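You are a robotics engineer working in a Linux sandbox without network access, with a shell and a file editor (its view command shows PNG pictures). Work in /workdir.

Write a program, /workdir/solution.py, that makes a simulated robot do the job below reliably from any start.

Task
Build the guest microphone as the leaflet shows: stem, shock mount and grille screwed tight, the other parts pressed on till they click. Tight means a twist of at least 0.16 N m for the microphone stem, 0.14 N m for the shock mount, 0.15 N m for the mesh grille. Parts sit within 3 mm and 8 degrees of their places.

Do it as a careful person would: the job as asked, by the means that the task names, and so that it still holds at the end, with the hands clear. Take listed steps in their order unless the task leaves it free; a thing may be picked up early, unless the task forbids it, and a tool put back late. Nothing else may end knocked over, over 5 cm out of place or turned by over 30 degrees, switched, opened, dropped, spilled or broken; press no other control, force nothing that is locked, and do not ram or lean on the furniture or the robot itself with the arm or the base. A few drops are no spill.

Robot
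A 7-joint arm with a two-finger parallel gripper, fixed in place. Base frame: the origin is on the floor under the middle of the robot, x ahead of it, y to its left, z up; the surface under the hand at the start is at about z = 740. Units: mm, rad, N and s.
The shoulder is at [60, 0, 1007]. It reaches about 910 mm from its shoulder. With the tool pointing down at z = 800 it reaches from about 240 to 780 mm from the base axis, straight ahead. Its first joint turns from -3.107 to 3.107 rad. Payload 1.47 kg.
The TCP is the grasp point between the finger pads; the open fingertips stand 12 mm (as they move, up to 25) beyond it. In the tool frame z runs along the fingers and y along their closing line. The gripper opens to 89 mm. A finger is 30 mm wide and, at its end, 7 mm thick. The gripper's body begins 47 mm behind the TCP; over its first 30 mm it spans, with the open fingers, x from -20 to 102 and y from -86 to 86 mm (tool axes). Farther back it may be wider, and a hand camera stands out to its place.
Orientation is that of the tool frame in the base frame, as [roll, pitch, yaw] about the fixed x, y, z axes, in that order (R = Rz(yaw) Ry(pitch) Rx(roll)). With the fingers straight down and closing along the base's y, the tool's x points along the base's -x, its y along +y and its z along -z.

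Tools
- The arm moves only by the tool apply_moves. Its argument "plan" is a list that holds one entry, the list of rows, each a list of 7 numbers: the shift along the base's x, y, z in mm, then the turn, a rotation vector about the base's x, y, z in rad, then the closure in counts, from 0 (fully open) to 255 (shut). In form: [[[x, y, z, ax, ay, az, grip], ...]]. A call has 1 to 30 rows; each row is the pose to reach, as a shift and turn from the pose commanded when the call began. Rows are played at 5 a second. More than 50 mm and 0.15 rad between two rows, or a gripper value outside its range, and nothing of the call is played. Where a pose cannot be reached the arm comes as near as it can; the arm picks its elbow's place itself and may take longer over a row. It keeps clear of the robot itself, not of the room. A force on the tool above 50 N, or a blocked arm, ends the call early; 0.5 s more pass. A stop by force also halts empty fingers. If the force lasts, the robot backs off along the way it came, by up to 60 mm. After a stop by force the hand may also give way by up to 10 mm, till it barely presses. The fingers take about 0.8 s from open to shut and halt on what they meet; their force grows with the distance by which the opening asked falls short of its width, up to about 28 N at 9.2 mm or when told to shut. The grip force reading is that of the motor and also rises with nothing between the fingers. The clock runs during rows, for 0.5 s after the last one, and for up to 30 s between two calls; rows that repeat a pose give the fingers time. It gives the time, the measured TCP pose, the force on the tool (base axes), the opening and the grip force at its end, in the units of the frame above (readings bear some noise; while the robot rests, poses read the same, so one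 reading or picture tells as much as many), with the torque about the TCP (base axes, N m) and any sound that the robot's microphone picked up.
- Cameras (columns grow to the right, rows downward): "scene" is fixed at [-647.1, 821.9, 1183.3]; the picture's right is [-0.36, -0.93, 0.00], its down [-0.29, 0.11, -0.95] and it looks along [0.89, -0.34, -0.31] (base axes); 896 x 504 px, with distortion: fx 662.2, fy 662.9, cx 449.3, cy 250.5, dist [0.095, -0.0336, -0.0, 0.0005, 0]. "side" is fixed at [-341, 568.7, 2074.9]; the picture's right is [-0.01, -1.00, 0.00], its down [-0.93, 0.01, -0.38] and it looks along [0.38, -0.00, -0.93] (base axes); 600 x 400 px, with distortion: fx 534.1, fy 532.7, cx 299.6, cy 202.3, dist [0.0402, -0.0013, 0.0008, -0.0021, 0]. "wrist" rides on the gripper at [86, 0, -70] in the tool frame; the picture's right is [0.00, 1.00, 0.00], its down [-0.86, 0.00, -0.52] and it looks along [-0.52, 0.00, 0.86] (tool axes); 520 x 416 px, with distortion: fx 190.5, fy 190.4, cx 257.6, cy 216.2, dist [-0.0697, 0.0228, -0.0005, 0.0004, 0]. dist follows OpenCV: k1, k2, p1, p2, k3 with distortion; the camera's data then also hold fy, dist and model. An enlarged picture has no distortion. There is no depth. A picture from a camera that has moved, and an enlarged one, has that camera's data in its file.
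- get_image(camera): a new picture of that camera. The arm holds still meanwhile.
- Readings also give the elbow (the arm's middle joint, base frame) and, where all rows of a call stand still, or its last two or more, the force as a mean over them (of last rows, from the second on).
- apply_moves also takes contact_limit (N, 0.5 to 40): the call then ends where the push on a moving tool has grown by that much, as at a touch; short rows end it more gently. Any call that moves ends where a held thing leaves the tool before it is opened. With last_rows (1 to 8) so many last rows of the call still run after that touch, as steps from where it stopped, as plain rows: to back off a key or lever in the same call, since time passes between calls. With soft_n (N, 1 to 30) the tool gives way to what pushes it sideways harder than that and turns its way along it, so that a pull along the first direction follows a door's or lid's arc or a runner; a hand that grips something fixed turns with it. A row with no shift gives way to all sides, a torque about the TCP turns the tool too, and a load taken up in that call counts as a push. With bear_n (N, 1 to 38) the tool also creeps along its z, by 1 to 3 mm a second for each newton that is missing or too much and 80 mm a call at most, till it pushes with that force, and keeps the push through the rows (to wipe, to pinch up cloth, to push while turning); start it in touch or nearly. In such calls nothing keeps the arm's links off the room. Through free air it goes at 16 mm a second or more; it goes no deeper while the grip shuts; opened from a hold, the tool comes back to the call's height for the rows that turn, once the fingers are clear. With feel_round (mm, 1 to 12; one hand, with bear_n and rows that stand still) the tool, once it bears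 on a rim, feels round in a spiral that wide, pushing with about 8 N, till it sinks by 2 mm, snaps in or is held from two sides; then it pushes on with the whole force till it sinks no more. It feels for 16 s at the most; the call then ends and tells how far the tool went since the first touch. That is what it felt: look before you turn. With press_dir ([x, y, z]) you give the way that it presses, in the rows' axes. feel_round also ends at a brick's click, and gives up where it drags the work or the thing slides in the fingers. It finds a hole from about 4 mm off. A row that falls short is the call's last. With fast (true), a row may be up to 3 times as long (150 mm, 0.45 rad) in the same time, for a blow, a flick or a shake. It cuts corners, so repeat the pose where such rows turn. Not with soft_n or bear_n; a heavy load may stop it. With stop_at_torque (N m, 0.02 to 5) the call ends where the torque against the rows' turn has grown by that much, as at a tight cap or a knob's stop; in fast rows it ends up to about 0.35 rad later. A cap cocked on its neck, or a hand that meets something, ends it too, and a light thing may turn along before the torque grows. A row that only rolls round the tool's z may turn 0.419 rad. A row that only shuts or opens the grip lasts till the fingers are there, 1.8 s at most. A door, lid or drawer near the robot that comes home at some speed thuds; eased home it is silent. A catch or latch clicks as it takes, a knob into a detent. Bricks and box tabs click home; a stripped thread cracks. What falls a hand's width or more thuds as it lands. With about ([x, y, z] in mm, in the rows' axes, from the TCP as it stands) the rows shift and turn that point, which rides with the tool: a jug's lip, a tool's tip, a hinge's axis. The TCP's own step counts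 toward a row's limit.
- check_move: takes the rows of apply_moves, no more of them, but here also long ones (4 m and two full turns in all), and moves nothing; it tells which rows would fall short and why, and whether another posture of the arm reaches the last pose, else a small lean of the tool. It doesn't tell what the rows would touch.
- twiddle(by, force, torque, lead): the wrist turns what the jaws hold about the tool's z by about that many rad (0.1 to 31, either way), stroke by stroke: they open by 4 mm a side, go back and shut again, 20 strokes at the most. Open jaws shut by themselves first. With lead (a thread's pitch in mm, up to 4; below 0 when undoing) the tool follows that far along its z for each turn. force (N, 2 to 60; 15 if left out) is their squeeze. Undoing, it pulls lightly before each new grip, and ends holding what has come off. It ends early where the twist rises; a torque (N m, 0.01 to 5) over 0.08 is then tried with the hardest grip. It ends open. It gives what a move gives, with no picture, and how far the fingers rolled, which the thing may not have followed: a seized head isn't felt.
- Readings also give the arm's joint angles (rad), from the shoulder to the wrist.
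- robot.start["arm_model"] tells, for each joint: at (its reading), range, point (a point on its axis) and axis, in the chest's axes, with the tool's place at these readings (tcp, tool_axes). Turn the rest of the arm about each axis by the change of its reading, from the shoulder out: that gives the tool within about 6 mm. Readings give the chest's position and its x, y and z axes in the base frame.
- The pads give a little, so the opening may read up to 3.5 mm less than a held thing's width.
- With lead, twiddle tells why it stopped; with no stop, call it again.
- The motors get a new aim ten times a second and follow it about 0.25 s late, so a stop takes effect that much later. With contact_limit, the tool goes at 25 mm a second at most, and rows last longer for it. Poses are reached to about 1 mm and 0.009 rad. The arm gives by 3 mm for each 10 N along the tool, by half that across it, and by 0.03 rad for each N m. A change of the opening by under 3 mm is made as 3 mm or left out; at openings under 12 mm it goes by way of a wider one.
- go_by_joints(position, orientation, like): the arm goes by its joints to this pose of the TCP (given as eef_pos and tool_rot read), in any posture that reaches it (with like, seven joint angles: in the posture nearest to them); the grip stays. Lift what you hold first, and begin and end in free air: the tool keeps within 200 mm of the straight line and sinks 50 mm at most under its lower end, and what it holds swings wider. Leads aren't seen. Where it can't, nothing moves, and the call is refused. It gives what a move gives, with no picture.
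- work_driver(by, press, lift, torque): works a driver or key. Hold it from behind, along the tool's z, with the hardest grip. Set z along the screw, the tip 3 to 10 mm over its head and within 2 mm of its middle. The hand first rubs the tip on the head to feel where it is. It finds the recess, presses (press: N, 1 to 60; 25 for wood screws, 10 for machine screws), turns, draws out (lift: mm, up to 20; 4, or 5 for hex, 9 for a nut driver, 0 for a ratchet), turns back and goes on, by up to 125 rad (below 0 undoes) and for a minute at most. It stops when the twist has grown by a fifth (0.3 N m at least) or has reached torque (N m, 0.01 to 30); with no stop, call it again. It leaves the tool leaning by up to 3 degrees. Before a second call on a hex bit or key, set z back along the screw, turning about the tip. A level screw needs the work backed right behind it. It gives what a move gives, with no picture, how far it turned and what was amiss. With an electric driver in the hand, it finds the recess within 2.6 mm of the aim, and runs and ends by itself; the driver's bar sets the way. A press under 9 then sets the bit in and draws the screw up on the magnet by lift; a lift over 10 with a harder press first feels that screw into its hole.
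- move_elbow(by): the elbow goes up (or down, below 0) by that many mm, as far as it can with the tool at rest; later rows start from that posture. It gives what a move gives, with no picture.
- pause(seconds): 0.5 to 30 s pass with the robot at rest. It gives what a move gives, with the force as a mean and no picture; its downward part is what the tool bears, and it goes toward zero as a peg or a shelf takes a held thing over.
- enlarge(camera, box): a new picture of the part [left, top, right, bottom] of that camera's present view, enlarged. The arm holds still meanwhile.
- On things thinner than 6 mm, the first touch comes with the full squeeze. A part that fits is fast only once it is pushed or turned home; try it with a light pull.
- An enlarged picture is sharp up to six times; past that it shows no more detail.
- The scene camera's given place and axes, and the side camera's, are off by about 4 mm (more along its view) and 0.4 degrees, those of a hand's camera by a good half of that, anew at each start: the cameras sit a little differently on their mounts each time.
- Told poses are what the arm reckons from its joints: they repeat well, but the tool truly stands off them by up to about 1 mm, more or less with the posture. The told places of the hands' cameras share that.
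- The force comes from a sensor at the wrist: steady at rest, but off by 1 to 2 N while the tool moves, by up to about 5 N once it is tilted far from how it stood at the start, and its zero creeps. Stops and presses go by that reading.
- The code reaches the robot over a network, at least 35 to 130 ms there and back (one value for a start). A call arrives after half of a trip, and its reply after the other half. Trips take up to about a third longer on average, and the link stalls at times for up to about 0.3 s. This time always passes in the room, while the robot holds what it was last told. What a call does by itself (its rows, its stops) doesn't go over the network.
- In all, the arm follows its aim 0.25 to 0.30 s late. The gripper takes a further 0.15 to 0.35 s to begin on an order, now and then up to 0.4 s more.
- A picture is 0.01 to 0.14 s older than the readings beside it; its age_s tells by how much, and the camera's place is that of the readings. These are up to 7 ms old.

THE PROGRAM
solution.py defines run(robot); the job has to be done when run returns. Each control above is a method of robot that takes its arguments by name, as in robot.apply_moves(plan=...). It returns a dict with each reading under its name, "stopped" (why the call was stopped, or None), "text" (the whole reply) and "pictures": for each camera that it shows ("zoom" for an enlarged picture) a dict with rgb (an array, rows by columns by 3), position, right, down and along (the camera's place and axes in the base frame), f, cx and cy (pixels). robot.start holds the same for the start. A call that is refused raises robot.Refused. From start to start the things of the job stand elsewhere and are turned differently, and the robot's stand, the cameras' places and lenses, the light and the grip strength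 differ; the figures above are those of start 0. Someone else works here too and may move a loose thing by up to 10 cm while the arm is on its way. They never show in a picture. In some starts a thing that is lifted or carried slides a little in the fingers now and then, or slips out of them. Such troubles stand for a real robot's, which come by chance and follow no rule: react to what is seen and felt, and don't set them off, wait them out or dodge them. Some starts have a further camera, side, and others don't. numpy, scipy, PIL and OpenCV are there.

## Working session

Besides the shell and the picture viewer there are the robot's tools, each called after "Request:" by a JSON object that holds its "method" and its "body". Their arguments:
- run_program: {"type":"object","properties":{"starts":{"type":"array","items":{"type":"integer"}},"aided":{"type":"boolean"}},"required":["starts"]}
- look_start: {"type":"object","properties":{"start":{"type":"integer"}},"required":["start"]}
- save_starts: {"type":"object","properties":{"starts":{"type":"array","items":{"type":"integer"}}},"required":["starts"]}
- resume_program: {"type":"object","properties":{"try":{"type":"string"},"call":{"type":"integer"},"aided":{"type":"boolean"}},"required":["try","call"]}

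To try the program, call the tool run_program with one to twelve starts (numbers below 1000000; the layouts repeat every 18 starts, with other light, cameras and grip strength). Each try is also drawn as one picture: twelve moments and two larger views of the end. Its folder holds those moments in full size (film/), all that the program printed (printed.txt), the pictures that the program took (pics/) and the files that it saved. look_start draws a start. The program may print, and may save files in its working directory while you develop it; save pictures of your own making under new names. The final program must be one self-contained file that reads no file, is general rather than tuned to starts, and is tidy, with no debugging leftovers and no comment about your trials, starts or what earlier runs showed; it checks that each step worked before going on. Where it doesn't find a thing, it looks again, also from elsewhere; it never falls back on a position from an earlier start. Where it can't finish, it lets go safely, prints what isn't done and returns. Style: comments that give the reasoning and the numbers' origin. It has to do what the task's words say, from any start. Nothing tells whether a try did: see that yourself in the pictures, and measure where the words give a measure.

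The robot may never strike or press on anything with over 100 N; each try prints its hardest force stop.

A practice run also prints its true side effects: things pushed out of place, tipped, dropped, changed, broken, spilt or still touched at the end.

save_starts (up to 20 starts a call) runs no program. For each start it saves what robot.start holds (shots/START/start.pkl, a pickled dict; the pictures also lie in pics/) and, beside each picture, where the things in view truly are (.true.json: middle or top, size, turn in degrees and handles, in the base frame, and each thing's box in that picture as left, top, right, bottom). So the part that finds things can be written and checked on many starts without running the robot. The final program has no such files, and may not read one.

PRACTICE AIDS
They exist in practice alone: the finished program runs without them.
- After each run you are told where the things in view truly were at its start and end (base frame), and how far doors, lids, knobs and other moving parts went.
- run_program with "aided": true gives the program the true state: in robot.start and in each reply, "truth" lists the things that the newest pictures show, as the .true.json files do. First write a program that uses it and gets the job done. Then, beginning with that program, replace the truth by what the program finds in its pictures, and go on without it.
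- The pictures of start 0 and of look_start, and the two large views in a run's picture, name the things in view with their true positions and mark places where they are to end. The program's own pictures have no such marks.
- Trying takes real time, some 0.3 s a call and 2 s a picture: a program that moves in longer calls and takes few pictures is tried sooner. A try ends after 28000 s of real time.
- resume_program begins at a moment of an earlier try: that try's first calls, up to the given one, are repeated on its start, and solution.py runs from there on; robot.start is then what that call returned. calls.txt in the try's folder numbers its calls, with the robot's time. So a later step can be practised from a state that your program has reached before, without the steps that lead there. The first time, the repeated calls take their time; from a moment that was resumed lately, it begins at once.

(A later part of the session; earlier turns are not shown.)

```bash
cd /workdir && ls && cat mk.sh && wc -l src/* && cat src/a_geometry.py src/b_things.py
```

```text
__pycache__
cal.pkl
col.pkl
collect.py
d0.txt
d1.txt
data.py
dev.py
dims.py
dims2.py
harness.py
lib0.py
meas.py
mk.sh
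mont.py
o0.txt
o1.txt
pics
poses.pkl
runs
shots
showdata.py
solution.py
src
src_bak1
start0
survey.py
t1.py
t2.py
t2.txt
t3.py
t4.py
t5.py
t6.py
t7.py
t8.py
t9.py
v
#!/bin/bash
# mk.sh dev|final
cd /workdir
if [ "$1" = final ]; then cat src/0_head.py src/[a-z]_*.py > solution.py; else cat src/[a-z]_*.py harness.py > solution.py; fi
python -m py_compile solution.py
   98 src/a_geometry.py
  298 src/b_things.py
  284 src/c_arm.py
  301 src/d_vision.py
  224 src/e_eyes.py
  378 src/f_job.py
 1583 total
from dataclasses import dataclass
from functools import cache, cached_property
from itertools import product

import cv2
import numpy as np
from numpy.linalg import inv
from scipy.spatial.transform import Rotation


class Setback(Exception):
    """A step did not work out; the caller may look again and retry."""


# ----------------------------------------------------------------------------------------------
# Poses: 4 x 4 matrices in mm, one or a stack of them
# ----------------------------------------------------------------------------------------------

EX, EY, UP = np.eye(3)


def pose(position=(0, 0, 0), turn=(0, 0, 0)):
    """The pose at a position, turned by a rotation vector."""
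    position, turn = np.broadcast_arrays(np.asarray(position, float), np.asarray(turn, float))
    result = np.zeros(position.shape[:-1] + (4, 4))
    matrices = Rotation.from_rotvec(np.array(turn).reshape(-1, 3)).as_matrix()
    result[..., :3, :3] = matrices.reshape(turn.shape + (3,))
    result[..., :3, 3] = position
    result[..., 3, 3] = 1
    return result


def turned(axis, angles):
    return pose(turn=np.multiply.outer(angles, axis))


def shifted(frame, shift):
    return pose(shift) @ frame


def place_of(frame):
    return frame[..., :3, 3]


def axis_of(frame):
    return frame[..., :3, 2]


def heading_of(frame):
    return np.arctan2(frame[..., 1, 0], frame[..., 0, 0])


def tilt_of(frame):
    return np.arccos(np.clip(frame[..., 2, 2], -1, 1))


def carry(frame, points):
    """Points given in a frame (or in each of a stack of frames), in the frame's parent."""
    return points @ np.swapaxes(frame[..., :3, :3], -1, -2) + frame[..., None, :3, 3]


def step_between(start, end):
    """Shift and rotation vector, in the base's axes, that lead from one pose to another."""
    turn = end[..., :3, :3] @ np.swapaxes(start[..., :3, :3], -1, -2)
    vector = Rotation.from_matrix(turn.reshape(-1, 3, 3)).as_rotvec().reshape(turn.shape[:-1])
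    return np.concatenate([place_of(end) - place_of(start), vector], axis=-1)


def stepped(start, step):
    result = pose(turn=step[..., 3:]) @ start
    result[..., :3, 3] = place_of(start) + step[..., :3]
    return result


def length(vectors):
    return np.linalg.norm(vectors, axis=-1)


def unit(vectors):
    return vectors / np.maximum(length(vectors), 1e-9)[..., None]


def wrapped(angles):
    return (angles + np.pi) % (2 * np.pi) - np.pi


def full_circle(count):
    return np.arange(count) * 2 * np.pi / count


def grid(*axes):
    return np.stack(np.meshgrid(*axes, indexing="ij"), axis=-1).reshape(-1, len(axes))


def midpoints(span, spacing):
    """Evenly spread fractions of a span, about one for each spacing."""
    count = max(1, round(span / spacing))
    return (np.arange(count) + 0.5) / count


# ----------------------------------------------------------------------------------------------
# Shapes: one description serves to see a thing and to keep clear of it
# ----------------------------------------------------------------------------------------------

BOARD, WOOD, STEEL, BLACK, GREY, WHITE, BLUE, GOLD, ORANGE, CAVITY = range(10)


class Loft:
    """A rectangular core (none, for a round thing), swept up z with a changing radius round it.

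    The profile lists (radius, height, colour of the surface that ends there), from the middle of
    the underside to the middle of the top. A hole is drawn as a dark disc over its mouth.
    """

    def __init__(self, profile, core=(0, 0), at=(0, 0, 0), turn=(0, 0, 0)):
        self.frame, self.core = pose(at, turn), np.array(core, float)
        self.corners = np.array([(0, profile[0][1])] + [corner[:2] for corner in profile], float)
        self.colours = [corner[2] for corner in profile]
        self.inner, self.outward = self._ring()
        along = unit(np.diff(self.corners, axis=0))
        self.normals = [self.outward * rise - UP * spread for spread, rise in along]

    def _ring(self):
        """Points round the core, and the outward direction at each."""
        inner, angles = [], []
        signs = np.array([[1, 1], [-1, 1], [-1, -1], [1, -1], [1, 1]])
        for quarter, (here, onward) in enumerate(zip(signs * self.core, signs[1:] * self.core)):
            side = np.linspace(here, onward, int(length(onward - here) / 2) + 1)[1:]
            inner += [here] * 17 + list(side)
            angles += list(quarter + np.arange(17) / 16) + [quarter + 1] * len(side)
        angles, flat = np.array(angles) * np.pi / 2, np.zeros(len(angles))
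        return np.c_[inner, flat], np.c_[np.cos(angles), np.sin(angles), flat]

    def _rim(self, index):
        radius, height = self.corners[index]
        return self.inner * (radius > 0) + self.outward * radius + UP * height

    def _rows(self, band, spacing):
        low, high = self._rim(band), self._rim(band + 1)
        return [low + (high - low) * t for t in midpoints(length(high - low).max(), spacing)]

    @staticmethod
    def _thinned(row, spacing):
        along = np.append(0, np.cumsum(length(np.diff(row, axis=0))))
        return np.searchsorted(along, midpoints(along[-1], spacing) * along[-1])

    def _placed(self, points, directions, *numbers):
        columns = [carry(self.frame, points)] + [d @ self.frame[:3, :3].T for d in directions]
        return np.column_stack(columns + [np.broadcast_to(n, len(points)) for n in numbers])

    def spots(self, spacing):
        """Surface samples as rows of point, normal, colour and area."""
        for band, colour in enumerate(self.colours):
            rows = self._rows(band, spacing)
            width = length(self._rim(band + 1) - self._rim(band)).mean() / len(rows)
            for row in rows:
                keep = self._thinned(row, spacing)
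                area = width * length(np.diff(row, axis=0)).sum() / len(keep)
                yield self._placed(row[keep], [self.normals[band][keep]], colour, area)

    def edges(self, spacing):
        """Edge samples as rows of point, tangent, the two faces' normals, and whether the edge
        shows as a line when it is not on the outline."""
        for index in range(1, len(self.colours)):
            rim, below, above = self._rim(index), self.normals[index - 1], self.normals[index]
            keep = self._thinned(rim, min(spacing, 0.35 * (self.corners[index, 0] + self.core[0])))
            marked = self.colours[index - 1] != self.colours[index] or below[0] @ above[0] < 0.3
            tangents = np.cross(UP, self.outward[keep])
            yield self._placed(rim[keep], [tangents, below[keep], above[keep]], marked)
        for band, normals in enumerate(self.normals):
            if self.corners[band + 1, 1] - self.corners[band, 1] > 2.5:  # a wall can be an outline
                bends = length(np.roll(normals, -1, axis=0) - normals) > 1e-6
                tangents = unit(self._rim(band + 1) - self._rim(band))[bends]
                faces = [normals[bends], np.roll(normals, -1, axis=0)[bends]]
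                for row in self._rows(band, spacing):
                    yield self._placed(row[bends], [tangents, *faces], False)

    def distance(self, points):
        """Distance from the solid, below zero inside it."""
        local = carry(inv(self.frame), points)
        beyond = np.abs(local[:, :2]) - self.core
        radial = length(np.maximum(beyond, 0)) + np.minimum(beyond.max(1), 0)
        least = np.full(len(points), np.inf)
        for (r0, z0), (r1, z1) in zip(self.corners, self.corners[1:]):
            if z1 > z0:
                height = np.clip(local[:, 2], z0, z1)
                aside = radial - np.interp(height, (z0, z1), (r0, r1))
                over = local[:, 2] - height
                least = np.minimum(least, np.where(over, np.hypot(aside.clip(0), over), aside))
        return least


def block(size, colour, top=None, **placing):
    """A box that stands on its origin."""
    profile = [(0.2, 0, colour), (0.2, size[2], colour), (0, size[2], top or colour)]
    return Loft(profile, core=np.array(size[:2]) / 2 - 0.2, **placing)


def farthest_out(points):
    """The points that stand out in some direction; they span the outline from any side."""
    directions = np.random.default_rng(0).normal(size=(400, 3))
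    return np.unique(points[np.argmax(directions @ points.T, axis=1)], axis=0)


class Shape:
    def __init__(self, *lofts, spacing=2.5):
        self.lofts = lofts
        spots = np.concatenate([row for loft in lofts for row in loft.spots(spacing)])
        # 300 spots, drawn by area, are enough to score a pose by its colours.
        draw = np.random.default_rng(0).choice(len(spots), 300, p=spots[:, 7] / spots[:, 7].sum())
        self.spots, self.normals = spots[draw, :3], spots[draw, 3:6]
        self.colours = spots[draw, 6].astype(int)
        edges = [np.concatenate(list(loft.edges(spacing))) for loft in lofts]
        self.hulls = [farthest_out(rows[:, :3]) for rows in edges]
        edges = np.concatenate(edges)
        self.edges, self.tangents, self.before, self.after = np.split(edges[:, :12], 4, axis=1)
        self.marked = edges[:, 12] > 0
        self.centre = (self.edges.min(0) + self.edges.max(0)) / 2
        self.radius = length(self.edges - self.centre).max()
        self.extremes = farthest_out(self.edges)

    def distance(self, frame, points, horizon):
        """Distance of points from the shape; beyond the horizon, from the ball round it."""
        local = carry(inv(frame), points.reshape(-1, 3))
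        least = length(local - self.centre) - self.radius
        near = least < horizon
        least[near] = np.min([loft.distance(local[near]) for loft in self.lofts], axis=0)
        return least.reshape(points.shape[:-1])


# ----------------------------------------------------------------------------------------------
# The things. Sizes in mm are measured from close pictures.
# ----------------------------------------------------------------------------------------------

TABLE_Z = 740.0
BOARD_Z = 746.0
BOARD_SIZE = np.array([580.0, 260.0])
STUD_AT = np.array([28.0, 0.0, 0.0])  # on the foot
SOCKET_AT = np.array([-48.0, 0.0, 0.0])

BOARD_SHAPE = Shape(block((*BOARD_SIZE, BOARD_Z - TABLE_Z), BOARD), spacing=8)
HOLDER_SHAPE = Shape(block((32, 40, 16), GREY))
LEAFLET_SHAPE = Shape(block((420, 306, 1), WHITE, at=(0, 76.5, 132.5), turn=EX * np.pi / 3),
                      spacing=8)
FOOT_SHAPE = Shape(
    Loft([(24, 0, BLACK), (26, 4, BLACK), (26, 15, BLACK), (25, 18, BLACK), (0, 18, GREY)],
         core=(54, 26)),
    block((18, 26, 16), BLACK, top=WHITE, at=SOCKET_AT + UP * 18),
    block((4.7, 12.8, 0.05), WHITE, top=BLACK, at=SOCKET_AT + UP * 34),
    Loft([(3.75, 18, STEEL), (3.75, 28, STEEL), (3, 29, STEEL), (0, 29, WHITE)], at=STUD_AT))
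STEM_SHAPE = Shape(Loft([
    (15, 0, STEEL), (15, 19.5, STEEL), (8, 19.5, STEEL), (8, 56, STEEL), (11, 56, STEEL),
    (11, 60, STEEL), (3.75, 60, STEEL), (3.75, 70, STEEL), (0, 70, STEEL)]))
MOUNT_SHAPE = Shape(Loft([
    (15, 0, BLACK), (15, 14, BLACK), (29, 14, BLACK), (29, 43, BLACK), (28, 44, BLACK),
    (23, 44, GREY), (0, 44, BLACK)]))
BODY_SHAPE = Shape(Loft([
    (19, 0, BLUE), (21, 2, BLUE), (21, 34, BLUE), (21, 36, STEEL), (21, 71, BLUE), (21, 80, STEEL),
    (17.5, 80, BLUE), (17.5, 87, STEEL), (3.5, 87, STEEL), (3.5, 95, GOLD), (0, 95, GOLD)]))
CAPSULE_SHAPE = Shape(Loft([
    (4, 0, BLACK), (11, 0, GOLD), (11.5, 0.5, GOLD), (11.5, 21, GOLD), (10.5, 22, GOLD),
    (9, 22, GOLD), (0, 22, WHITE)]), spacing=1.8)
GRILLE_SHAPE = Shape(Loft([
    (18, 0, BLACK), (21, 0, STEEL), (21.5, 39, GREY), (19.5, 45, STEEL), (0, 46, WHITE)]))
FOAM_SHAPE = Shape(Loft([
    (22, 0, CAVITY), (27, 0, ORANGE), (29, 2, ORANGE), (29, 45, ORANGE), (28.3, 50, ORANGE),
    (26, 54.5, ORANGE), (19, 57.3, ORANGE), (0, 58, ORANGE)]))
SCREEN_SHAPE = Shape(
    block((4, 12, 16), STEEL),
    block((12.5, 16, 26.5), BLACK, at=UP * 16),
    Loft([(2.75, 42.5, STEEL), (2.75, 142, STEEL), (0, 142, STEEL)]),
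    Loft([(35, -4, GREY), (39, -4, BLACK), (40, -3, BLACK), (40, 3, BLACK), (39, 4, BLACK),
          (35, 4, BLACK), (0, 4, GREY)], at=UP * 182, turn=EY * np.pi / 2))


def stances(shape, *turns):
    """The shape turned in these ways, with its middle at the origin."""
    return np.concatenate([np.reshape(turn, (-1, 4, 4)) for turn in turns]) @ pose(-shape.centre)


@dataclass(eq=False)
class Thing:
    name: str
    shape: Shape
    stances: np.ndarray = None  # the ways in which it may be found resting, in the board's axes
    blob: float = 0.0  # radius of the patch of its colours that it makes from above
    shake: tuple = (4, 4, 3, 0.12, 0.12, 0.12)  # how far off (mm, rad) a guess at its pose may be
    pose: np.ndarray = None  # None while its place is not known

    @property
    def centre(self):
        return carry(self.pose, self.shape.centre[None])[0]


@dataclass(eq=False)
class Part(Thing):
    seat: np.ndarray = None  # where the middle of its underside belongs, on the foot
    entry: float = 0.0  # how far over that it first meets what it goes on
    rest: float = 0.0  # how far over it the part comes to rest, till it is screwed or pressed
    width: float = 0.0  # between the pads
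    waist: float = 0.0  # the height on its axis at which the fingers take it
    other_grips: tuple = ()  # more widths and waists, for when it lies awkwardly
    spins: int = 32  # so many turns about its axis are alike
    twist: float = 0.0  # that makes it tight (N m); none for a part that clicks
    lead: float = 0.0  # of its thread
    crown: float = 0.0  # the height of the face on which fingertips can press it
    squeeze: float = 0.0  # the opening that holds it; shut for all but the soft foam


def round_part(name, shape, blob, seat, **facts):
    """A part that may stand, lean over an edge of the board, stand on its head or lie."""
    quarters, sixteenths = turned(UP, full_circle(4)), turned(UP, full_circle(16))
    turns = (np.eye(4), quarters @ turned(EY, 0.25), turned(EY, np.pi),
             sixteenths @ turned(EY, np.pi / 2))
    return Part(name, shape, stances(shape, *turns), blob, seat=STUD_AT + UP * seat, **facts)


def make_parts():
    """The parts in the leaflet's order. Pads reach 12 mm past the waist, which leaves the
    fingertips 4 mm or more short of what the part goes on."""
    return [
        round_part("microphone stem", STEM_SHAPE, 18, seat=18, entry=11, rest=4, width=30,
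                   waist=16, other_grips=((16, 38),), twist=0.16, lead=1.25),
        round_part("shock mount", MOUNT_SHAPE, 29, seat=78, entry=10, rest=4, width=58,
                   waist=24, twist=0.14, lead=1.25),
        round_part("microphone body", BODY_SHAPE, 28, seat=96, entry=26, rest=3, width=42,
                   waist=58, other_grips=((42, 40), (42, 20)), crown=87),
        round_part("microphone capsule", CAPSULE_SHAPE, 12, seat=183, entry=8, rest=3, width=23,
                   waist=16, crown=22),
        round_part("mesh grille", GRILLE_SHAPE, 21, seat=176, entry=29, rest=3, width=43,
                   waist=26, twist=0.15, lead=1.0),
        round_part("foam cover", FOAM_SHAPE, 29, seat=178.5, entry=43.5, rest=2, width=58,
                   waist=42, crown=58, squeeze=55),
        Part("pop screen", SCREEN_SHAPE, stances(SCREEN_SHAPE, turned(UP, full_circle(24)[:12])),
             18, (4, 4, 0.5, 0.01, 0.01, 0.15), seat=SOCKET_AT + UP * 18.5, entry=15.5, rest=3,
             width=8, waist=206, spins=2, crown=222),
    ]


CELL = 4.0  # of the maps from above, which cover all that the arm can reach
MAP_CORNER = np.array([-900.0, -900.0])
MAP = np.pad(grid(*[np.arange(480) * CELL] * 2) + MAP_CORNER, [(0, 0), (0, 1)]).reshape(480, 480, 3)
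CLUTTER_Z = TABLE_Z + 110  # unknown things count as this high; a heap of cloth is about 90


class Room:
    """Where things are believed to be."""

    def __init__(self):
        self.board = Thing("work board", BOARD_SHAPE)
        self.foot = Thing("microphone foot", FOOT_SHAPE,
                          stances(FOOT_SHAPE, turned(UP, full_circle(24))), 55,
                          (10, 10, 0, 0, 0, 0.15))
        self.leaflet = Thing("leaflet", LEAFLET_SHAPE,
                             stances(LEAFLET_SHAPE, turned(UP, np.linspace(-0.6, 0.6, 11))), 0,
                             (15, 15, 0, 0, 0, 0.08))
        self.holder = Thing("pop screen's holder", HOLDER_SHAPE)
        self.parts = make_parts()
        self.built = []  # the parts that are home
        self.clutter = np.full(MAP.shape[:2], 1000.0)  # distance from anything unknown

    def known(self, but=()):
        things = [self.foot, self.leaflet, self.holder, *self.parts]
        return [thing for thing in things if thing.pose is not None and thing not in but]

    def home(self, part):
        return self.foot.pose @ pose(part.seat)

    def follow_foot(self):
        for part in self.built:
            part.pose = None if self.foot.pose is None else self.home(part)

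    def on_board(self, points):
        """Points in the board's frame: x along it, y away from the robot."""
        return carry(inv(self.board.pose), points.reshape(-1, 3)).reshape(points.shape)

    def beyond_board(self, points):
        """How far points lie outside the board's edge; below zero over the board."""
        return (np.abs(self.on_board(points)[..., :2]) - BOARD_SIZE / 2).max(-1)

    def height(self, points):
        """Of points over the table or the board."""
        return points[..., 2] - np.where(self.beyond_board(points) < 0, BOARD_Z, TABLE_Z)

    def settled(self, shape, poses):
        """The poses, raised or lowered till the shape rests on the table or the board."""
        return shifted(poses, -self.height(carry(poses, shape.extremes)).min(-1)[..., None] * UP)

    def distance(self, points, ignore=(), horizon=30):
        """Distance of points from the nearest thing that stands on the table or the board."""
        cells = ((points[..., :2] - MAP_CORNER) / CELL).round().astype(int).clip(0, len(MAP) - 1)
        least = np.hypot(self.clutter[cells[..., 0], cells[..., 1]],
                         (points[..., 2] - CLUTTER_Z).clip(0))
        for thing in self.known(ignore):
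            least = np.minimum(least, thing.shape.distance(thing.pose, points, horizon))
        return least
```

```bash
cd /workdir && cat src/c_arm.py
```

```text
# ----------------------------------------------------------------------------------------------
# The arm
# ----------------------------------------------------------------------------------------------

FULL_OPENING = 89.0
FINGER_HALF_WIDTH = 15.0
HAND_DOWN = turned(EY, np.pi)  # fingers down; the camera is on the -x side and looks along +x
SAFE_Z = 1040.0  # TCP height at which the fingertips pass 10 mm or more over the leaflet


def tip_reach(opening):
    """How far the fingertips stand beyond the TCP: 12 mm open, 25 shut, on 55 mm links."""
    return np.sqrt(55.0 ** 2 - (opening / 2 - 9.0) ** 2) - 30.0


def box_points(x, y, z, spacing):
    """Points on the faces of a box with the given ranges."""
    axes = [np.linspace(a, b, int(np.ceil(abs(b - a) / spacing)) + 1) for a, b in (x, y, z)]
    points = grid(*axes)
    return points[np.any((points == points.min(0)) | (points == points.max(0)), axis=1)]


def gripper_pieces(opening):
    """The gripper's outside in the tool frame, from the data sheet and from pictures of it."""
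    tip, pad = tip_reach(opening), opening / 2
    width = (-FINGER_HALF_WIDTH, FINGER_HALF_WIDTH)
    finger = np.concatenate([box_points(width, (pad, pad + 7), (tip - 16, tip), 8),
                             box_points(width, (pad, pad + 14), (tip - 60, tip - 28), 16)])
    knuckle = box_points((-12, 12), (pad + 14, pad + 42), (-90, tip - 60), 24)
    palm = box_points((-24, 24), (-48, 48), (-75, -47), 24)
    return [finger, finger * [1, -1, 1], knuckle, knuckle * [1, -1, 1], palm]


def hand_points(opening):
    return np.concatenate([
        *gripper_pieces(opening),
        box_points((-38, 38), (-52, 52), (-150, -95), 28),  # housing
        box_points((-38, 38), (-58, 58), (-200, -170), 39),  # flange and its plug
        box_points((72, 104), (-17, 17), (-102, -60), 17),  # camera
        box_points((50, 80), (-15, 15), (-135, -115), 30),  # its bracket
    ])


LINK_RADII = np.array([55.0] * 7 + [60, 55, 48])


class Kinematics:
    """The arm's joints, for many poses at once, with the elbow upright (third joint at zero)."""

    def __init__(self, start):
        model = start["arm_model"]
        chest = pose(start["chest position"])
        chest[:3, :3] = np.transpose(start["chest axes"])
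        tool = pose(model["tcp"])
        tool[:3, :3] = np.transpose(model["tool_axes"])
        self.tool = chest @ tool
        self.readings = np.array(model["at"])
        self.points = carry(chest, np.array(model["point"]))
        self.axes = unit(np.array(model["axis"]) @ chest[:3, :3].T)
        # Plans stay off the stops, the stretched elbow and the straight wrist (sixth joint at
        # zero), where the wrist would flip.
        self.low, self.high = (np.array(model["range"]) + [0.08, -0.08]).T
        self.low[3], self.low[5] = 0.45, 0.25

    def forward(self, joints):
        """Tool poses, and a point and the direction of each joint's axis."""
        frame = np.tile(np.eye(4), (len(joints), 1, 1))
        points, axes = [], []
        for point, axis, change in zip(self.points, self.axes, (joints - self.readings).T):
            points.append(carry(frame, point[None])[:, 0])
            axes.append(frame[:, :3, :3] @ axis)
            frame = frame @ pose(point) @ turned(axis, change) @ pose(-point)
        return frame @ self.tool, np.stack(points, axis=1), np.stack(axes, axis=1)

    def follow(self, tools, seed):
        """Joint angles near the seed for each tool pose (damped least squares), and which fit."""
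        joints = np.array(np.broadcast_to(seed, (len(tools), 7)))
        joints[:, 0] += joints[:, 2]
        joints[:, 2] = 0
        scale = np.array([1 / 300] * 3 + [1] * 3)  # 300 mm weigh as much as a radian
        active = np.arange(len(tools))
        for _ in range(40):
            reached, points, axes = self.forward(joints[active])
            error = step_between(reached, tools[active]) * scale
            far = length(error) > 5e-4
            if not far.any():
                return joints, np.ones(len(tools), bool)
            levers = np.cross(axes, place_of(reached)[:, None] - points)
            jacobian = (np.concatenate([levers, axes], axis=2) * scale)[far]
            jacobian[:, 2] = 0
            normal = jacobian @ np.swapaxes(jacobian, 1, 2) + 1e-3 * np.eye(7)
            change = np.linalg.solve(normal, jacobian @ error[far, :, None])[..., 0]
            active = active[far]
            joints[active] += change / np.maximum(1, np.abs(change).max(1, keepdims=True) / 0.4)
        return joints, ~np.isin(np.arange(len(tools)), active)

    def solve(self, tools):
        """Joint angles for each tool pose, and which of them are usable."""
        away = place_of(tools) - 250 * axis_of(tools) - self.points[0]  # shoulder to wrist
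        seed = np.tile([0.0, 0.3, 0.0, 1.7, 0.0, 1.2, 0.0], (len(tools), 1))
        seed[:, 0] = np.arctan2(away[:, 1], away[:, 0])
        seed[:, 6] = wrapped(seed[:, 0] - heading_of(tools))
        joints, fits = self.follow(tools, seed)
        joints[:, [0, 4, 6]] = wrapped(joints[:, [0, 4, 6]])
        return joints, fits & np.all((joints > self.low) & (joints < self.high), axis=1)

    def link_centres(self, joints):
        """Centres of balls that hold the forearm, the elbow and the wrist."""
        tools, points, axes = self.forward(joints)
        forearm = [points[:, 5] - axes[:, 4] * back for back in range(0, 350, 57)]
        return np.stack(forearm + [points[:, 3], points[:, 6],
                                   place_of(tools) - 240 * axis_of(tools)], axis=1)


class Arm:
    """Moves the hand through what is known of the room, and keeps the last readings."""

    def __init__(self, robot, room):
        self.robot, self.room = robot, room
        self.kinematics = Kinematics(robot.start)
        self.asked_opening = FULL_OPENING
        self.held = None  # the part in the fingers
        self.hold = None  # its pose in the tool frame
        self.held_width = 0.0
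        self.clicks = 0  # heard so far
        self.read(robot.start)

    def read(self, reply):
        self.reply = reply
        turn = Rotation.from_euler("xyz", reply["tool_rot"]).as_rotvec()
        self.tool = pose(reply["eef_pos"], turn)
        self.joints = np.array(reply["joint angles"])
        self.opening = reply["gripper_width"]
        self.clicks += any(sound in str(reply.get("heard")) for sound in ("snap", "click"))
        if self.held:
            self.held.pose = self.tool @ self.hold

    def play(self, steps, **options):
        """Runs rows (shift and turn from here) and tells whether a stop ended them."""
        closure = np.clip(255 * (1 - self.asked_opening / FULL_OPENING), 0, 255)
        rows = [[*map(float, step), float(closure)] for step in steps]
        try:
            self.read(self.robot.apply_moves(plan=[rows], **options))
        except self.robot.Refused as refusal:
            raise Setback(f"a move was refused ({refusal})") from refusal
        stop = self.reply["stopped"] or ""
        if self.held and ("left the tool" in stop or self.opening < self.held_width / 2):
            self.held = None
            raise Setback("it slipped out of the fingers")
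        if "passed its limit" in stop or "blocked" in stop:
            raise Setback("the hand met something")
        return bool(stop)

    def set_opening(self, opening):
        self.asked_opening = min(opening, FULL_OPENING)
        self.play(np.zeros((1, 6)))

    def glide(self, *legs):
        """Runs along chains of close poses, easing off at the end of each chain."""
        path = np.concatenate([self._eased(leg) for leg in legs])
        while len(path):
            steps = step_between(self.tool, path[:30])
            # Rotation vectors jump at half a turn, so a call ends short of that.
            count = int(np.argmax(np.append(length(steps[:, 3:]) > 2.4, True)))
            self.play(steps[:count])
            if length(place_of(self.tool) - place_of(path[count - 1])) > 12:
                raise Setback("the arm fell short of its aim")
            path = path[count:]

    @staticmethod
    def _eased(leg):
        steps = step_between(leg[:-1], leg[1:])
        # A row may go 50 mm and 0.15 rad; the rest is room for the arm's lag.
        cost = np.maximum(length(steps[:, :3]) / 45, length(steps[:, 3:]) / 0.115) + 1e-9
        along = np.append(0, np.cumsum(cost))
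        paces = np.array([0.5] + [1.0] * max(0, int(np.ceil(along[-1] - 1.3))) + [0.6, 0.2])
        marks = np.interp(np.cumsum(paces) / paces.sum() * along[-1], along, np.arange(len(leg)))
        index = np.minimum(marks.astype(int), len(steps) - 1)
        return stepped(leg[index], steps[index] * (marks - index)[:, None])

    def slide(self, target):
        """A straight move."""
        self.glide(np.stack([self.tool, target]))

    def feel(self, target, pace=20.0, force=3.5):
        """A straight move, by pace mm a row, that ends at a touch; tells whether it did.

        The force reads up to 2 N off on the move, so a lighter touch could not be trusted.
        """
        step = step_between(self.tool, target)
        count = int(np.clip(np.ceil(max(length(step[:3]) / pace, length(step[3:]) / 0.1)), 1, 30))
        return self.play(np.outer(np.arange(1, count + 1) / count, step), contact_limit=force)

    def moving_points(self):
        points = hand_points(self.opening)
        if self.held:
            shape = self.held.shape
            points = np.r_[points, carry(self.hold, np.r_[shape.extremes, shape.spots[:100]])]
        return points

    def gaps(self, tools, joints, points, ignore=()):
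        """For each pose: the gaps between things and the arm, which carries these points in its
        tool frame, and the arm's least height over the table."""
        room, ignore = self.room, (*ignore, self.held)
        links, hand = self.kinematics.link_centres(joints), carry(tools, points)
        column = length(hand[..., :2] - self.kinematics.points[0, :2]) - 75  # the arm's own foot
        gaps = np.c_[room.distance(links, ignore, horizon=90) - LINK_RADII,
                     np.minimum(room.distance(hand, ignore), column)]
        return gaps, np.minimum((room.height(links) - LINK_RADII).min(1), room.height(hand).min(1))

    def ranked(self, paths, points, margin, ignore=(), merits=0.0):
        """Of short paths (a stack of stacks of poses), those that the arm can follow with a
        margin to all things. First come those with most air round them and least travel."""
        keep = np.flatnonzero(self.room.height(carry(paths, points)).min(axis=(1, 2)) > 1.5)
        if len(keep):
            joints, usable = self.kinematics.solve(paths[keep].reshape(-1, 4, 4))
            usable = usable.reshape(len(keep), -1).all(1)
            keep, joints = keep[usable], joints.reshape(len(keep), -1, 7)[usable]
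        if not len(keep):
            return paths[keep]
        gaps, heights = self.gaps(paths[keep].reshape(-1, 4, 4), joints.reshape(-1, 7), points, ignore)
        gaps, heights = gaps.reshape(len(keep), -1), heights.reshape(len(keep), -1)
        free = (gaps.min(1) > margin) & (heights.min(1) > 1.5)
        cost = (np.sqrt(((30 - gaps).clip(0) ** 2).sum(1)) / 10
                + 2 * length(joints[:, 0] - self.joints)
                + 10 * (np.abs(joints[..., 6]).max(1) - 2.4).clip(0)  # the last joint near its stop
                - np.broadcast_to(merits, len(paths))[keep])
        return paths[keep[free][np.argsort(cost[free])]]

    def climb(self, tool, joints, points, inward):
        """The way up from a pose, perhaps sloping towards the robot, as far as it is in reach
        and has 12 mm of air (or, less a little, as much as at its foot). Gives poses and joints."""
        slope = UP + inward * unit((self.kinematics.points[0] - place_of(tool)) * (1, 1, 0))
        tools = shifted(tool, np.outer(np.arange(0, 460, 10), slope))
        joints, fits = self.kinematics.follow(tools, joints)
        gaps = self.gaps(tools, joints, points)[0].min(1)
        good = fits & (joints[:, 3] > 0.4) & (gaps >= min(12, gaps[0] - 2))
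        count = 1 + np.argmin(np.append(good[1:], False))
        return tools[:count], joints[:count]

    def route(self, target):
        """Legs of the lowest free way to a pose: up, across by the joints, down. Or None."""
        kinematics, points = self.kinematics, self.moving_points()
        ends = (self.tool, self.joints), (target, kinematics.solve(target[None])[0][0])
        lowest = min(self.tool[2, 3], target[2, 3])
        for slopes in product((0, 0.7), repeat=2):
            climbs = [self.climb(*end, points, slope) for end, slope in zip(ends, slopes)]
            for level in lowest + np.arange(0, 400, 30):
                (up, first), (down, last) = (
                    (tools[:count], joints[count - 1]) for tools, joints in climbs
                    for count in [max(1, np.sum(tools[:, 2, 3] < level + 5))])
                middle = np.linspace(first, last, int(np.abs(last - first).max() / 0.03) + 2)
                across = kinematics.forward(middle)[0]
                # Across, the hand keeps 18 mm of air (less only near an end that has less), and
                # stays over the height of loose parts, since one may have been moved unseen.
                gaps, heights = self.gaps(across, middle, points)
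                gaps, way = gaps.min(1), np.abs(middle - first).max(1)
                needed = np.minimum(gaps[0] - 1 + 25 * way, gaps[-1] - 1 + 25 * (way[-1] - way))
                if np.all(gaps >= np.clip(needed, 3, 18)) and heights.min() > 64:
                    across[0], across[-1] = up[-1], down[-1]
                    return [leg for leg in (up, across, down[::-1]) if len(leg) > 1]
        return None

    def allows(self, poses):
        """Asks the robot whether it can follow these poses without meeting itself."""
        rows = [[*map(float, step), 0.0] for step in step_between(self.tool, poses)]
        try:
            return "fall short" not in self.robot.check_move(plan=[rows])["text"]
        except self.robot.Refused:
            return False

    def go_to_first(self, paths):
        """Goes to the start of the first of these paths to which there is a way; gives that path,
        or None."""
        for path in paths[:8]:
            legs = self.route(path[0])
            if legs:
                way = np.concatenate(legs)
                if self.allows(np.r_[way[np.linspace(0, len(way) - 1, 16).astype(int)], path]):
                    self.glide(*legs)
                    return path
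        return None
```

```bash
cd /workdir && cat src/d_vision.py
```

```text
# ----------------------------------------------------------------------------------------------
# Seeing
# ----------------------------------------------------------------------------------------------

# Colours as measured on the things: log of red over green, of blue over green and of brightness,
# each less that of the board in the same light; then the spread of each.
PALETTE = np.array([
    [0.01, 0.00, -0.10, 0.045, 0.03, 0.35],  # BOARD
    [0.47, -0.08, 0.20, 0.035, 0.035, 0.30],  # WOOD
    [0.33, 0.10, 0.15, 0.08, 0.06, 0.35],  # STEEL
    [0.34, 0.14, -0.65, 0.09, 0.05, 0.22],  # BLACK
    [0.33, 0.12, -0.20, 0.06, 0.05, 0.18],  # GREY
    [0.37, 0.09, 0.55, 0.04, 0.05, 0.22],  # WHITE
    [0.06, 0.38, -0.10, 0.07, 0.07, 0.30],  # BLUE
    [0.38, -0.38, -0.10, 0.12, 0.14, 0.40],  # GOLD
    [0.76, -0.38, 0.00, 0.07, 0.12, 0.25],  # ORANGE
    [0.78, -0.25, -0.65, 0.08, 0.12, 0.20],  # CAVITY
], np.float32)


def camera_pose(picture):
    frame = pose(picture["position"])
    frame[:3, :3] = np.transpose([picture[axis] for axis in ("right", "down", "along")])
    return frame


class View:
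    """An enlarged (so undistorted) picture, and the camera's pose."""

    def __init__(self, picture, tint=None):
        # Logarithms make contrasts the same in light and shade; the 20 keeps black's grain down.
        self.logs = cv2.GaussianBlur(np.log(picture["rgb"].astype(np.float32) + 20), (0, 0), 0.9)
        self.focal, self.middle = picture["f"], np.array([picture["cx"], picture["cy"]])
        self.frame = camera_pose(picture)
        self.tint = tint  # the board's colour in this camera

    @cached_property
    def tones(self):
        red, green, blue = np.moveaxis(self.logs, 2, 0)
        return np.dstack([red - green, blue - green, (red + green + blue) / 3])

    @property
    def green(self):
        """The board whatever the colour cast: its red is about 0.33 and its blue 0.17 under."""
        return (self.tones[..., 0] < -0.18) & (self.tones[..., 1] < -0.04)

    @cached_property
    def likeness(self):
        """For each pixel and colour, how much more it is like that than like the ground."""
        fits = np.dstack([np.exp(-0.5 * (((self.tones - self.tint - row[:3]) / row[3:]) ** 2).sum(2))
                          for row in PALETTE])
        rivals = fits[..., [BOARD, WOOD]].sum(2, keepdims=True) * (np.arange(len(PALETTE)) > WOOD)
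        return fits / (fits + rivals + 0.04)

    @property
    def eye(self):
        return place_of(self.frame)

    def local(self, points):
        return (points - self.eye) @ self.frame[:3, :3]

    def pixels(self, points):
        local = self.local(points)
        return self.middle + self.focal * local[..., :2] / np.maximum(local[..., 2:], 1)

    def sample(self, image, pixels):
        """An image's values at a 2-D array of pixels; NaN where they fall outside."""
        return cv2.remap(image, pixels.astype(np.float32), None, cv2.INTER_LINEAR,
                         borderMode=cv2.BORDER_CONSTANT, borderValue=[np.nan] * 4)


def hidden(points, eye, things):
    """Which of the points lie behind these things, as seen from the eye."""
    strides = np.r_[1.5, 3, 5, np.arange(8, 40, 4), np.arange(40, 300, 7)]
    rays = points[:, None] + unit(eye - points)[:, None] * strides[:, None]
    covered = np.zeros(len(points), bool)
    for thing in things:
        covered |= thing.shape.distance(thing.pose, rays, 0).min(1) < -0.5
    return covered


def visible_edges(thing, view, others):
    """Indices of the edge samples that should show in this view."""
    shape = thing.shape
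    towards = unit(carry(inv(thing.pose), view.eye[None]) - shape.edges)
    faces = ((shape.before * towards).sum(1) > 0) * 1 + ((shape.after * towards).sum(1) > 0)
    chosen = np.flatnonzero((faces == 1) | (faces == 2) & shape.marked)
    # Edges that run towards the eye crowd together in the picture: thin them out to match.
    crosswise = np.cumsum(length(np.cross(shape.tangents, towards))[chosen])
    chosen = chosen[np.diff(np.floor(crosswise), prepend=0) > 0]
    return chosen[~hidden(carry(thing.pose, shape.edges[chosen]), view.eye, [thing, *others])]


def edge_misses(view, points, tangents, reach):
    """Looks for the picture's edge within reach (mm) across each of these edge samples.

    Gives for those in the picture: the points, how far off the edge lies (mm), how clear it is
    (0 to 1), and the direction in which the point would have to go.
    """
    pixels = view.pixels(points)
    along = unit(view.pixels(points + 0.1 * tangents) - pixels)
    across = along[:, ::-1] * [1, -1]
    local = view.local(points)
    per_mm = view.focal / local[:, 2]
    offsets = np.linspace(-1, 1, 25) * np.maximum(reach * per_mm, 2.5)[:, None]
    line = pixels[:, None] + across[:, None] * offsets[..., None]
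    slope = sum(side * view.sample(view.logs, line + (side * across + aside * along)[:, None])
                for side in (-1, 1) for aside in (-2, 0, 2)) / 3
    inside = np.isfinite(slope).all(axis=(1, 2))
    strength = np.nan_to_num(length(slope))
    # Steps of 0.15 (in logs, over 2 px) are well above the board's lines and the wood's grain.
    clear = strength[:, 1:-1] ** 2 / (strength[:, 1:-1] ** 2 + 0.15 ** 2)
    peaks = (strength[:, 1:-1] >= strength[:, :-2]) & (strength[:, 1:-1] > strength[:, 2:])
    nearness = np.exp(-0.7 * np.linspace(-1, 1, 25)[1:-1] ** 2)
    rows, best = np.arange(len(points)), np.argmax(clear * peaks * nearness, axis=1)
    a, b, c = (strength[rows, best + k] for k in range(3))
    between = np.clip(0.5 * (c - a) / np.maximum(2 * b - a - c, 1e-6), -0.5, 0.5)
    miss = (offsets[rows, best + 1] + between * (offsets[:, 1] - offsets[:, 0])) / per_mm
    way = np.c_[across, -(across * local[:, :2]).sum(1) / local[:, 2]] @ view.frame[:3, :3].T
    return points[inside], miss[inside], (clear * peaks)[rows, best][inside], way[inside]


def fit_edges(thing, views, spread, others=(), reaches=(5, 4, 3, 2, 1.3, 1.3), camera_spread=0):
    """Moves the thing's pose till its edges lie on those of the pictures.

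    The spread tells how far it may be off (shift in mm, turn in rad; 0 holds it). With a camera
    spread, the camera's seat on the hand is fitted too and the views are corrected. Gives the
    share of the edges that were found in place, and the correction of the camera.
    """
    spreads = np.r_[spread, np.broadcast_to(camera_spread, 6)]
    moved, correction, support = np.zeros(12), np.eye(4), 0.0
    for reach in reaches:
        rows, misses, clears = [], [], []
        for view in views:
            chosen = visible_edges(thing, view, others)
            if not len(chosen):
                continue
            points, miss, clear, way = edge_misses(
                view, carry(thing.pose, thing.shape.edges[chosen]),
                thing.shape.tangents[chosen] @ thing.pose[:3, :3].T, reach)
            seen_way = way @ view.frame[:3, :3]
            rows.append(np.c_[way, np.cross(points - thing.centre, way),
                              -seen_way, -np.cross(view.local(points), seen_way)] * spreads)
            misses.append(miss)
            clears.append(clear)
        if sum(map(len, misses)) < 12:
            return 0.0, correction
        rows, misses, clears = map(np.concatenate, (rows, misses, clears))
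        step = np.zeros(12)
        for _ in range(4):  # reweighted least squares, so that stray edges count for little
            weights = clears / (1 + ((misses - rows @ step) / (0.3 * reach)) ** 2)
            normal = rows.T @ (rows * weights[:, None]) + np.eye(12)
            step = np.linalg.solve(normal, rows.T @ (weights * misses) - moved)
        support = np.mean(clears * np.exp(-((misses - rows @ step) / 0.8) ** 2))
        moved, step, centre = moved + step, step * spreads, thing.centre
        thing.pose = pose(centre + step[:3], step[3:6]) @ pose(-centre) @ thing.pose
        correction = correction @ pose(step[6:9], step[9:])
        for view in views:
            view.frame = view.frame @ pose(step[6:9], step[9:])
    return support, correction


def hulls_of(things):
    return [carry(thing.pose, hull) for thing in things for hull in thing.shape.hulls]


def blanked(view, image, hulls):
    """A copy of an image of the view, with NaN where the solids round these point sets show."""
    mask = np.zeros(image.shape[:2], np.uint8)
    for points in hulls:
        points = points[view.local(points)[:, 2] > 10]
        if len(points) > 2:
            cv2.fillConvexPoly(mask, cv2.convexHull(view.pixels(points).astype(np.int32)), 1)
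    image = image.astype(np.float32)
    image[cv2.dilate(mask, np.ones((5, 5), np.uint8)) > 0] = np.nan
    return image


def from_above(views, images, height):
    """The images as maps of a level plane; NaN where one does not show it."""
    return np.array([view.sample(image, view.pixels(MAP + UP * height))
                     for view, image in zip(views, images)])


def known_mean(values, weights=1.0, axis=0, slack=1e-6):
    """A weighted mean that passes over NaN; slack pulls it to zero where little is known."""
    weights = weights * np.isfinite(values)
    return (np.nan_to_num(values) * weights).sum(axis) / (weights.sum(axis) + slack)


def green_patch(views):
    """Pose and size of the rectangle round the largest green patch on the table, or None."""
    maps = from_above(views, [view.green.astype(np.float32) for view in views], BOARD_Z)
    mask = (np.nan_to_num(maps).max(0) > 0.5).astype(np.uint8)
    mask = cv2.morphologyEx(mask, cv2.MORPH_OPEN, np.ones((3, 3), np.uint8))
    count, labels, stats, _ = cv2.connectedComponentsWithStats(mask)
    if count < 2 or stats[1:, cv2.CC_STAT_AREA].max() * CELL ** 2 < 0.1 * BOARD_SIZE.prod():
        return None
    cells = MAP[labels == 1 + np.argmax(stats[1:, cv2.CC_STAT_AREA])]
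    middle, size, degrees = cv2.minAreaRect(cells[:, :2].astype(np.float32))
    frame = pose((*middle, TABLE_Z), UP * np.radians(degrees + 90 * (size[0] < size[1])))
    if frame[:2, 1] @ middle < 0:  # its y shall point away from the robot
        frame = frame @ turned(UP, np.pi)
    return frame, np.sort(size)[::-1]


def colour_scores(shape, poses, view, likeness):
    """How well each pose has the thing's colours inside its outline, and not just outside.

    Gives the scores (1 at best) and the share of the thing that the view shows.
    """
    def look_up(points, colours):
        column, row = np.moveaxis(view.pixels(carry(poses, points)).round().astype(int), -1, 0)
        inside = (row >= 0) & (row < len(likeness)) & (column >= 0) & (column < likeness.shape[1])
        return np.where(inside, likeness[row * inside, column * inside, colours], np.nan)

    towards = unit(carry(inv(poses), view.eye[None])[:, 0] - shape.centre)
    facing = (towards @ shape.normals.T).clip(0)
    within = look_up(shape.spots, shape.colours)
    first = unit(np.cross(towards, (0.8, 0.6, 0.1)))
    outward = (np.cos(full_circle(20))[:, None] * first[:, None]
               + np.sin(full_circle(20))[:, None] * np.cross(towards, first)[:, None])
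    halo = shape.extremes[np.argmax(outward @ shape.extremes.T, axis=2)]
    halo = halo + outward * (2.5 + shape.radius / 25)
    sides = np.roll(halo, -1, axis=1) - halo
    around = np.concatenate([look_up(halo + sides * t, -1) for t in (0.1, 0.3, 0.5, 0.7, 0.9)], 1)
    scores = (known_mean(within, facing, axis=1)
              - known_mean(around, np.tile(length(sides), 5), axis=1))
    return scores, known_mean(np.isfinite(within), facing, axis=1)


class Search:
    """Looks for one thing in a set of views, leaving out where some other things show.

    Patches of its colours give places; there each stance is scored by colour, the best are shaken
    into better poses, and their edges decide.
    """

    def __init__(self, thing, views, room, left_out=()):
        self.thing, self.shape, self.views, self.room = thing, thing.shape, views, room
        self.images = []
        for view in views:  # with a last layer for any of its colours
            any_colour = view.likeness[..., np.unique(self.shape.colours)].max(2)
            image = np.dstack([view.likeness, any_colour])
            self.images.append(blanked(view, image, hulls_of(left_out)))

    def colour(self, poses):
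        scores, shares = np.swapaxes([colour_scores(self.shape, poses, view, image)
                                      for view, image in zip(self.views, self.images)], 0, 1)
        return known_mean(scores, shares ** 2, slack=0.1)

    def places(self, allowed):
        """The likeliest of the map's allowed cells: patches of its colours and about its size."""
        height = BOARD_Z + min(self.shape.centre[2], 18)
        layers = [image[..., -1].copy() for image in self.images]
        plan, size = known_mean(from_above(self.views, layers, height)), self.thing.blob / CELL
        blobs = (cv2.GaussianBlur(plan, (0, 0), 0.6 * size)
                 - cv2.GaussianBlur(plan, (0, 0), 1.5 * size))
        peaks = allowed & (blobs > 0.04) & (blobs == cv2.dilate(blobs, np.ones((7, 7), np.uint8)))
        return MAP[peaks][np.argsort(-blobs[peaks])[:5]]

    def guesses(self, places, offsets):
        """Rough poses at these places: the best standing, lying and upside-down ones."""
        kinds = np.round(tilt_of(self.thing.stances) / (np.pi / 2))
        found = []
        for place in places:
            poses = pose(place + offsets, UP * heading_of(self.room.board.pose))[:, None]
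            poses = self.room.settled(self.shape, poses @ self.thing.stances)
            scores = self.colour(poses.reshape(-1, 4, 4)).reshape(poses.shape[:2])
            order = np.argsort(-scores.max(0))
            for kind in np.unique(kinds):
                found += [(scores[:, k].max(), poses[scores[:, k].argmax(), k])
                          for k in order[kinds[order] == kind][:2]]
        found.sort(key=lambda entry: -entry[0])
        return [self.shaken(guess) for score, guess in found[:7] if score > 0.5 * found[0][0]]

    def shaken(self, guess):
        """Moves a pose to the mean of the best of many near ones, in narrowing rounds."""
        random = np.random.default_rng(0)

        def moved(steps):
            centre = carry(guess, self.shape.centre[None])[0]
            poses = pose(centre + steps[..., :3], steps[..., 3:]) @ pose(-centre) @ guess
            return self.room.settled(self.shape, poses)

        for width in (1, 0.6, 0.3):
            steps = random.normal(size=(100, 6)) * self.thing.shake * width
            guess = moved(steps[np.argsort(-self.colour(moved(steps)))[:12]].mean(0))
        return guess

    def best(self, guesses):
        """The merit (colour score plus share of edges found) and the pose of the best guess."""
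        others, results = self.room.known(but=[self.thing]), [(0.0, None)]
        for guess in guesses:
            trial = Thing(self.thing.name, self.shape, pose=guess)
            support, _ = fit_edges(trial, self.views, self.thing.shake, others)
            doubt = 0.1 * (tilt_of(trial.pose) > 2.4)  # parts are seldom left on their heads
            results.append((self.colour(trial.pose[None])[0] + support - doubt, trial.pose))
        return max(results, key=lambda result: result[0])
```

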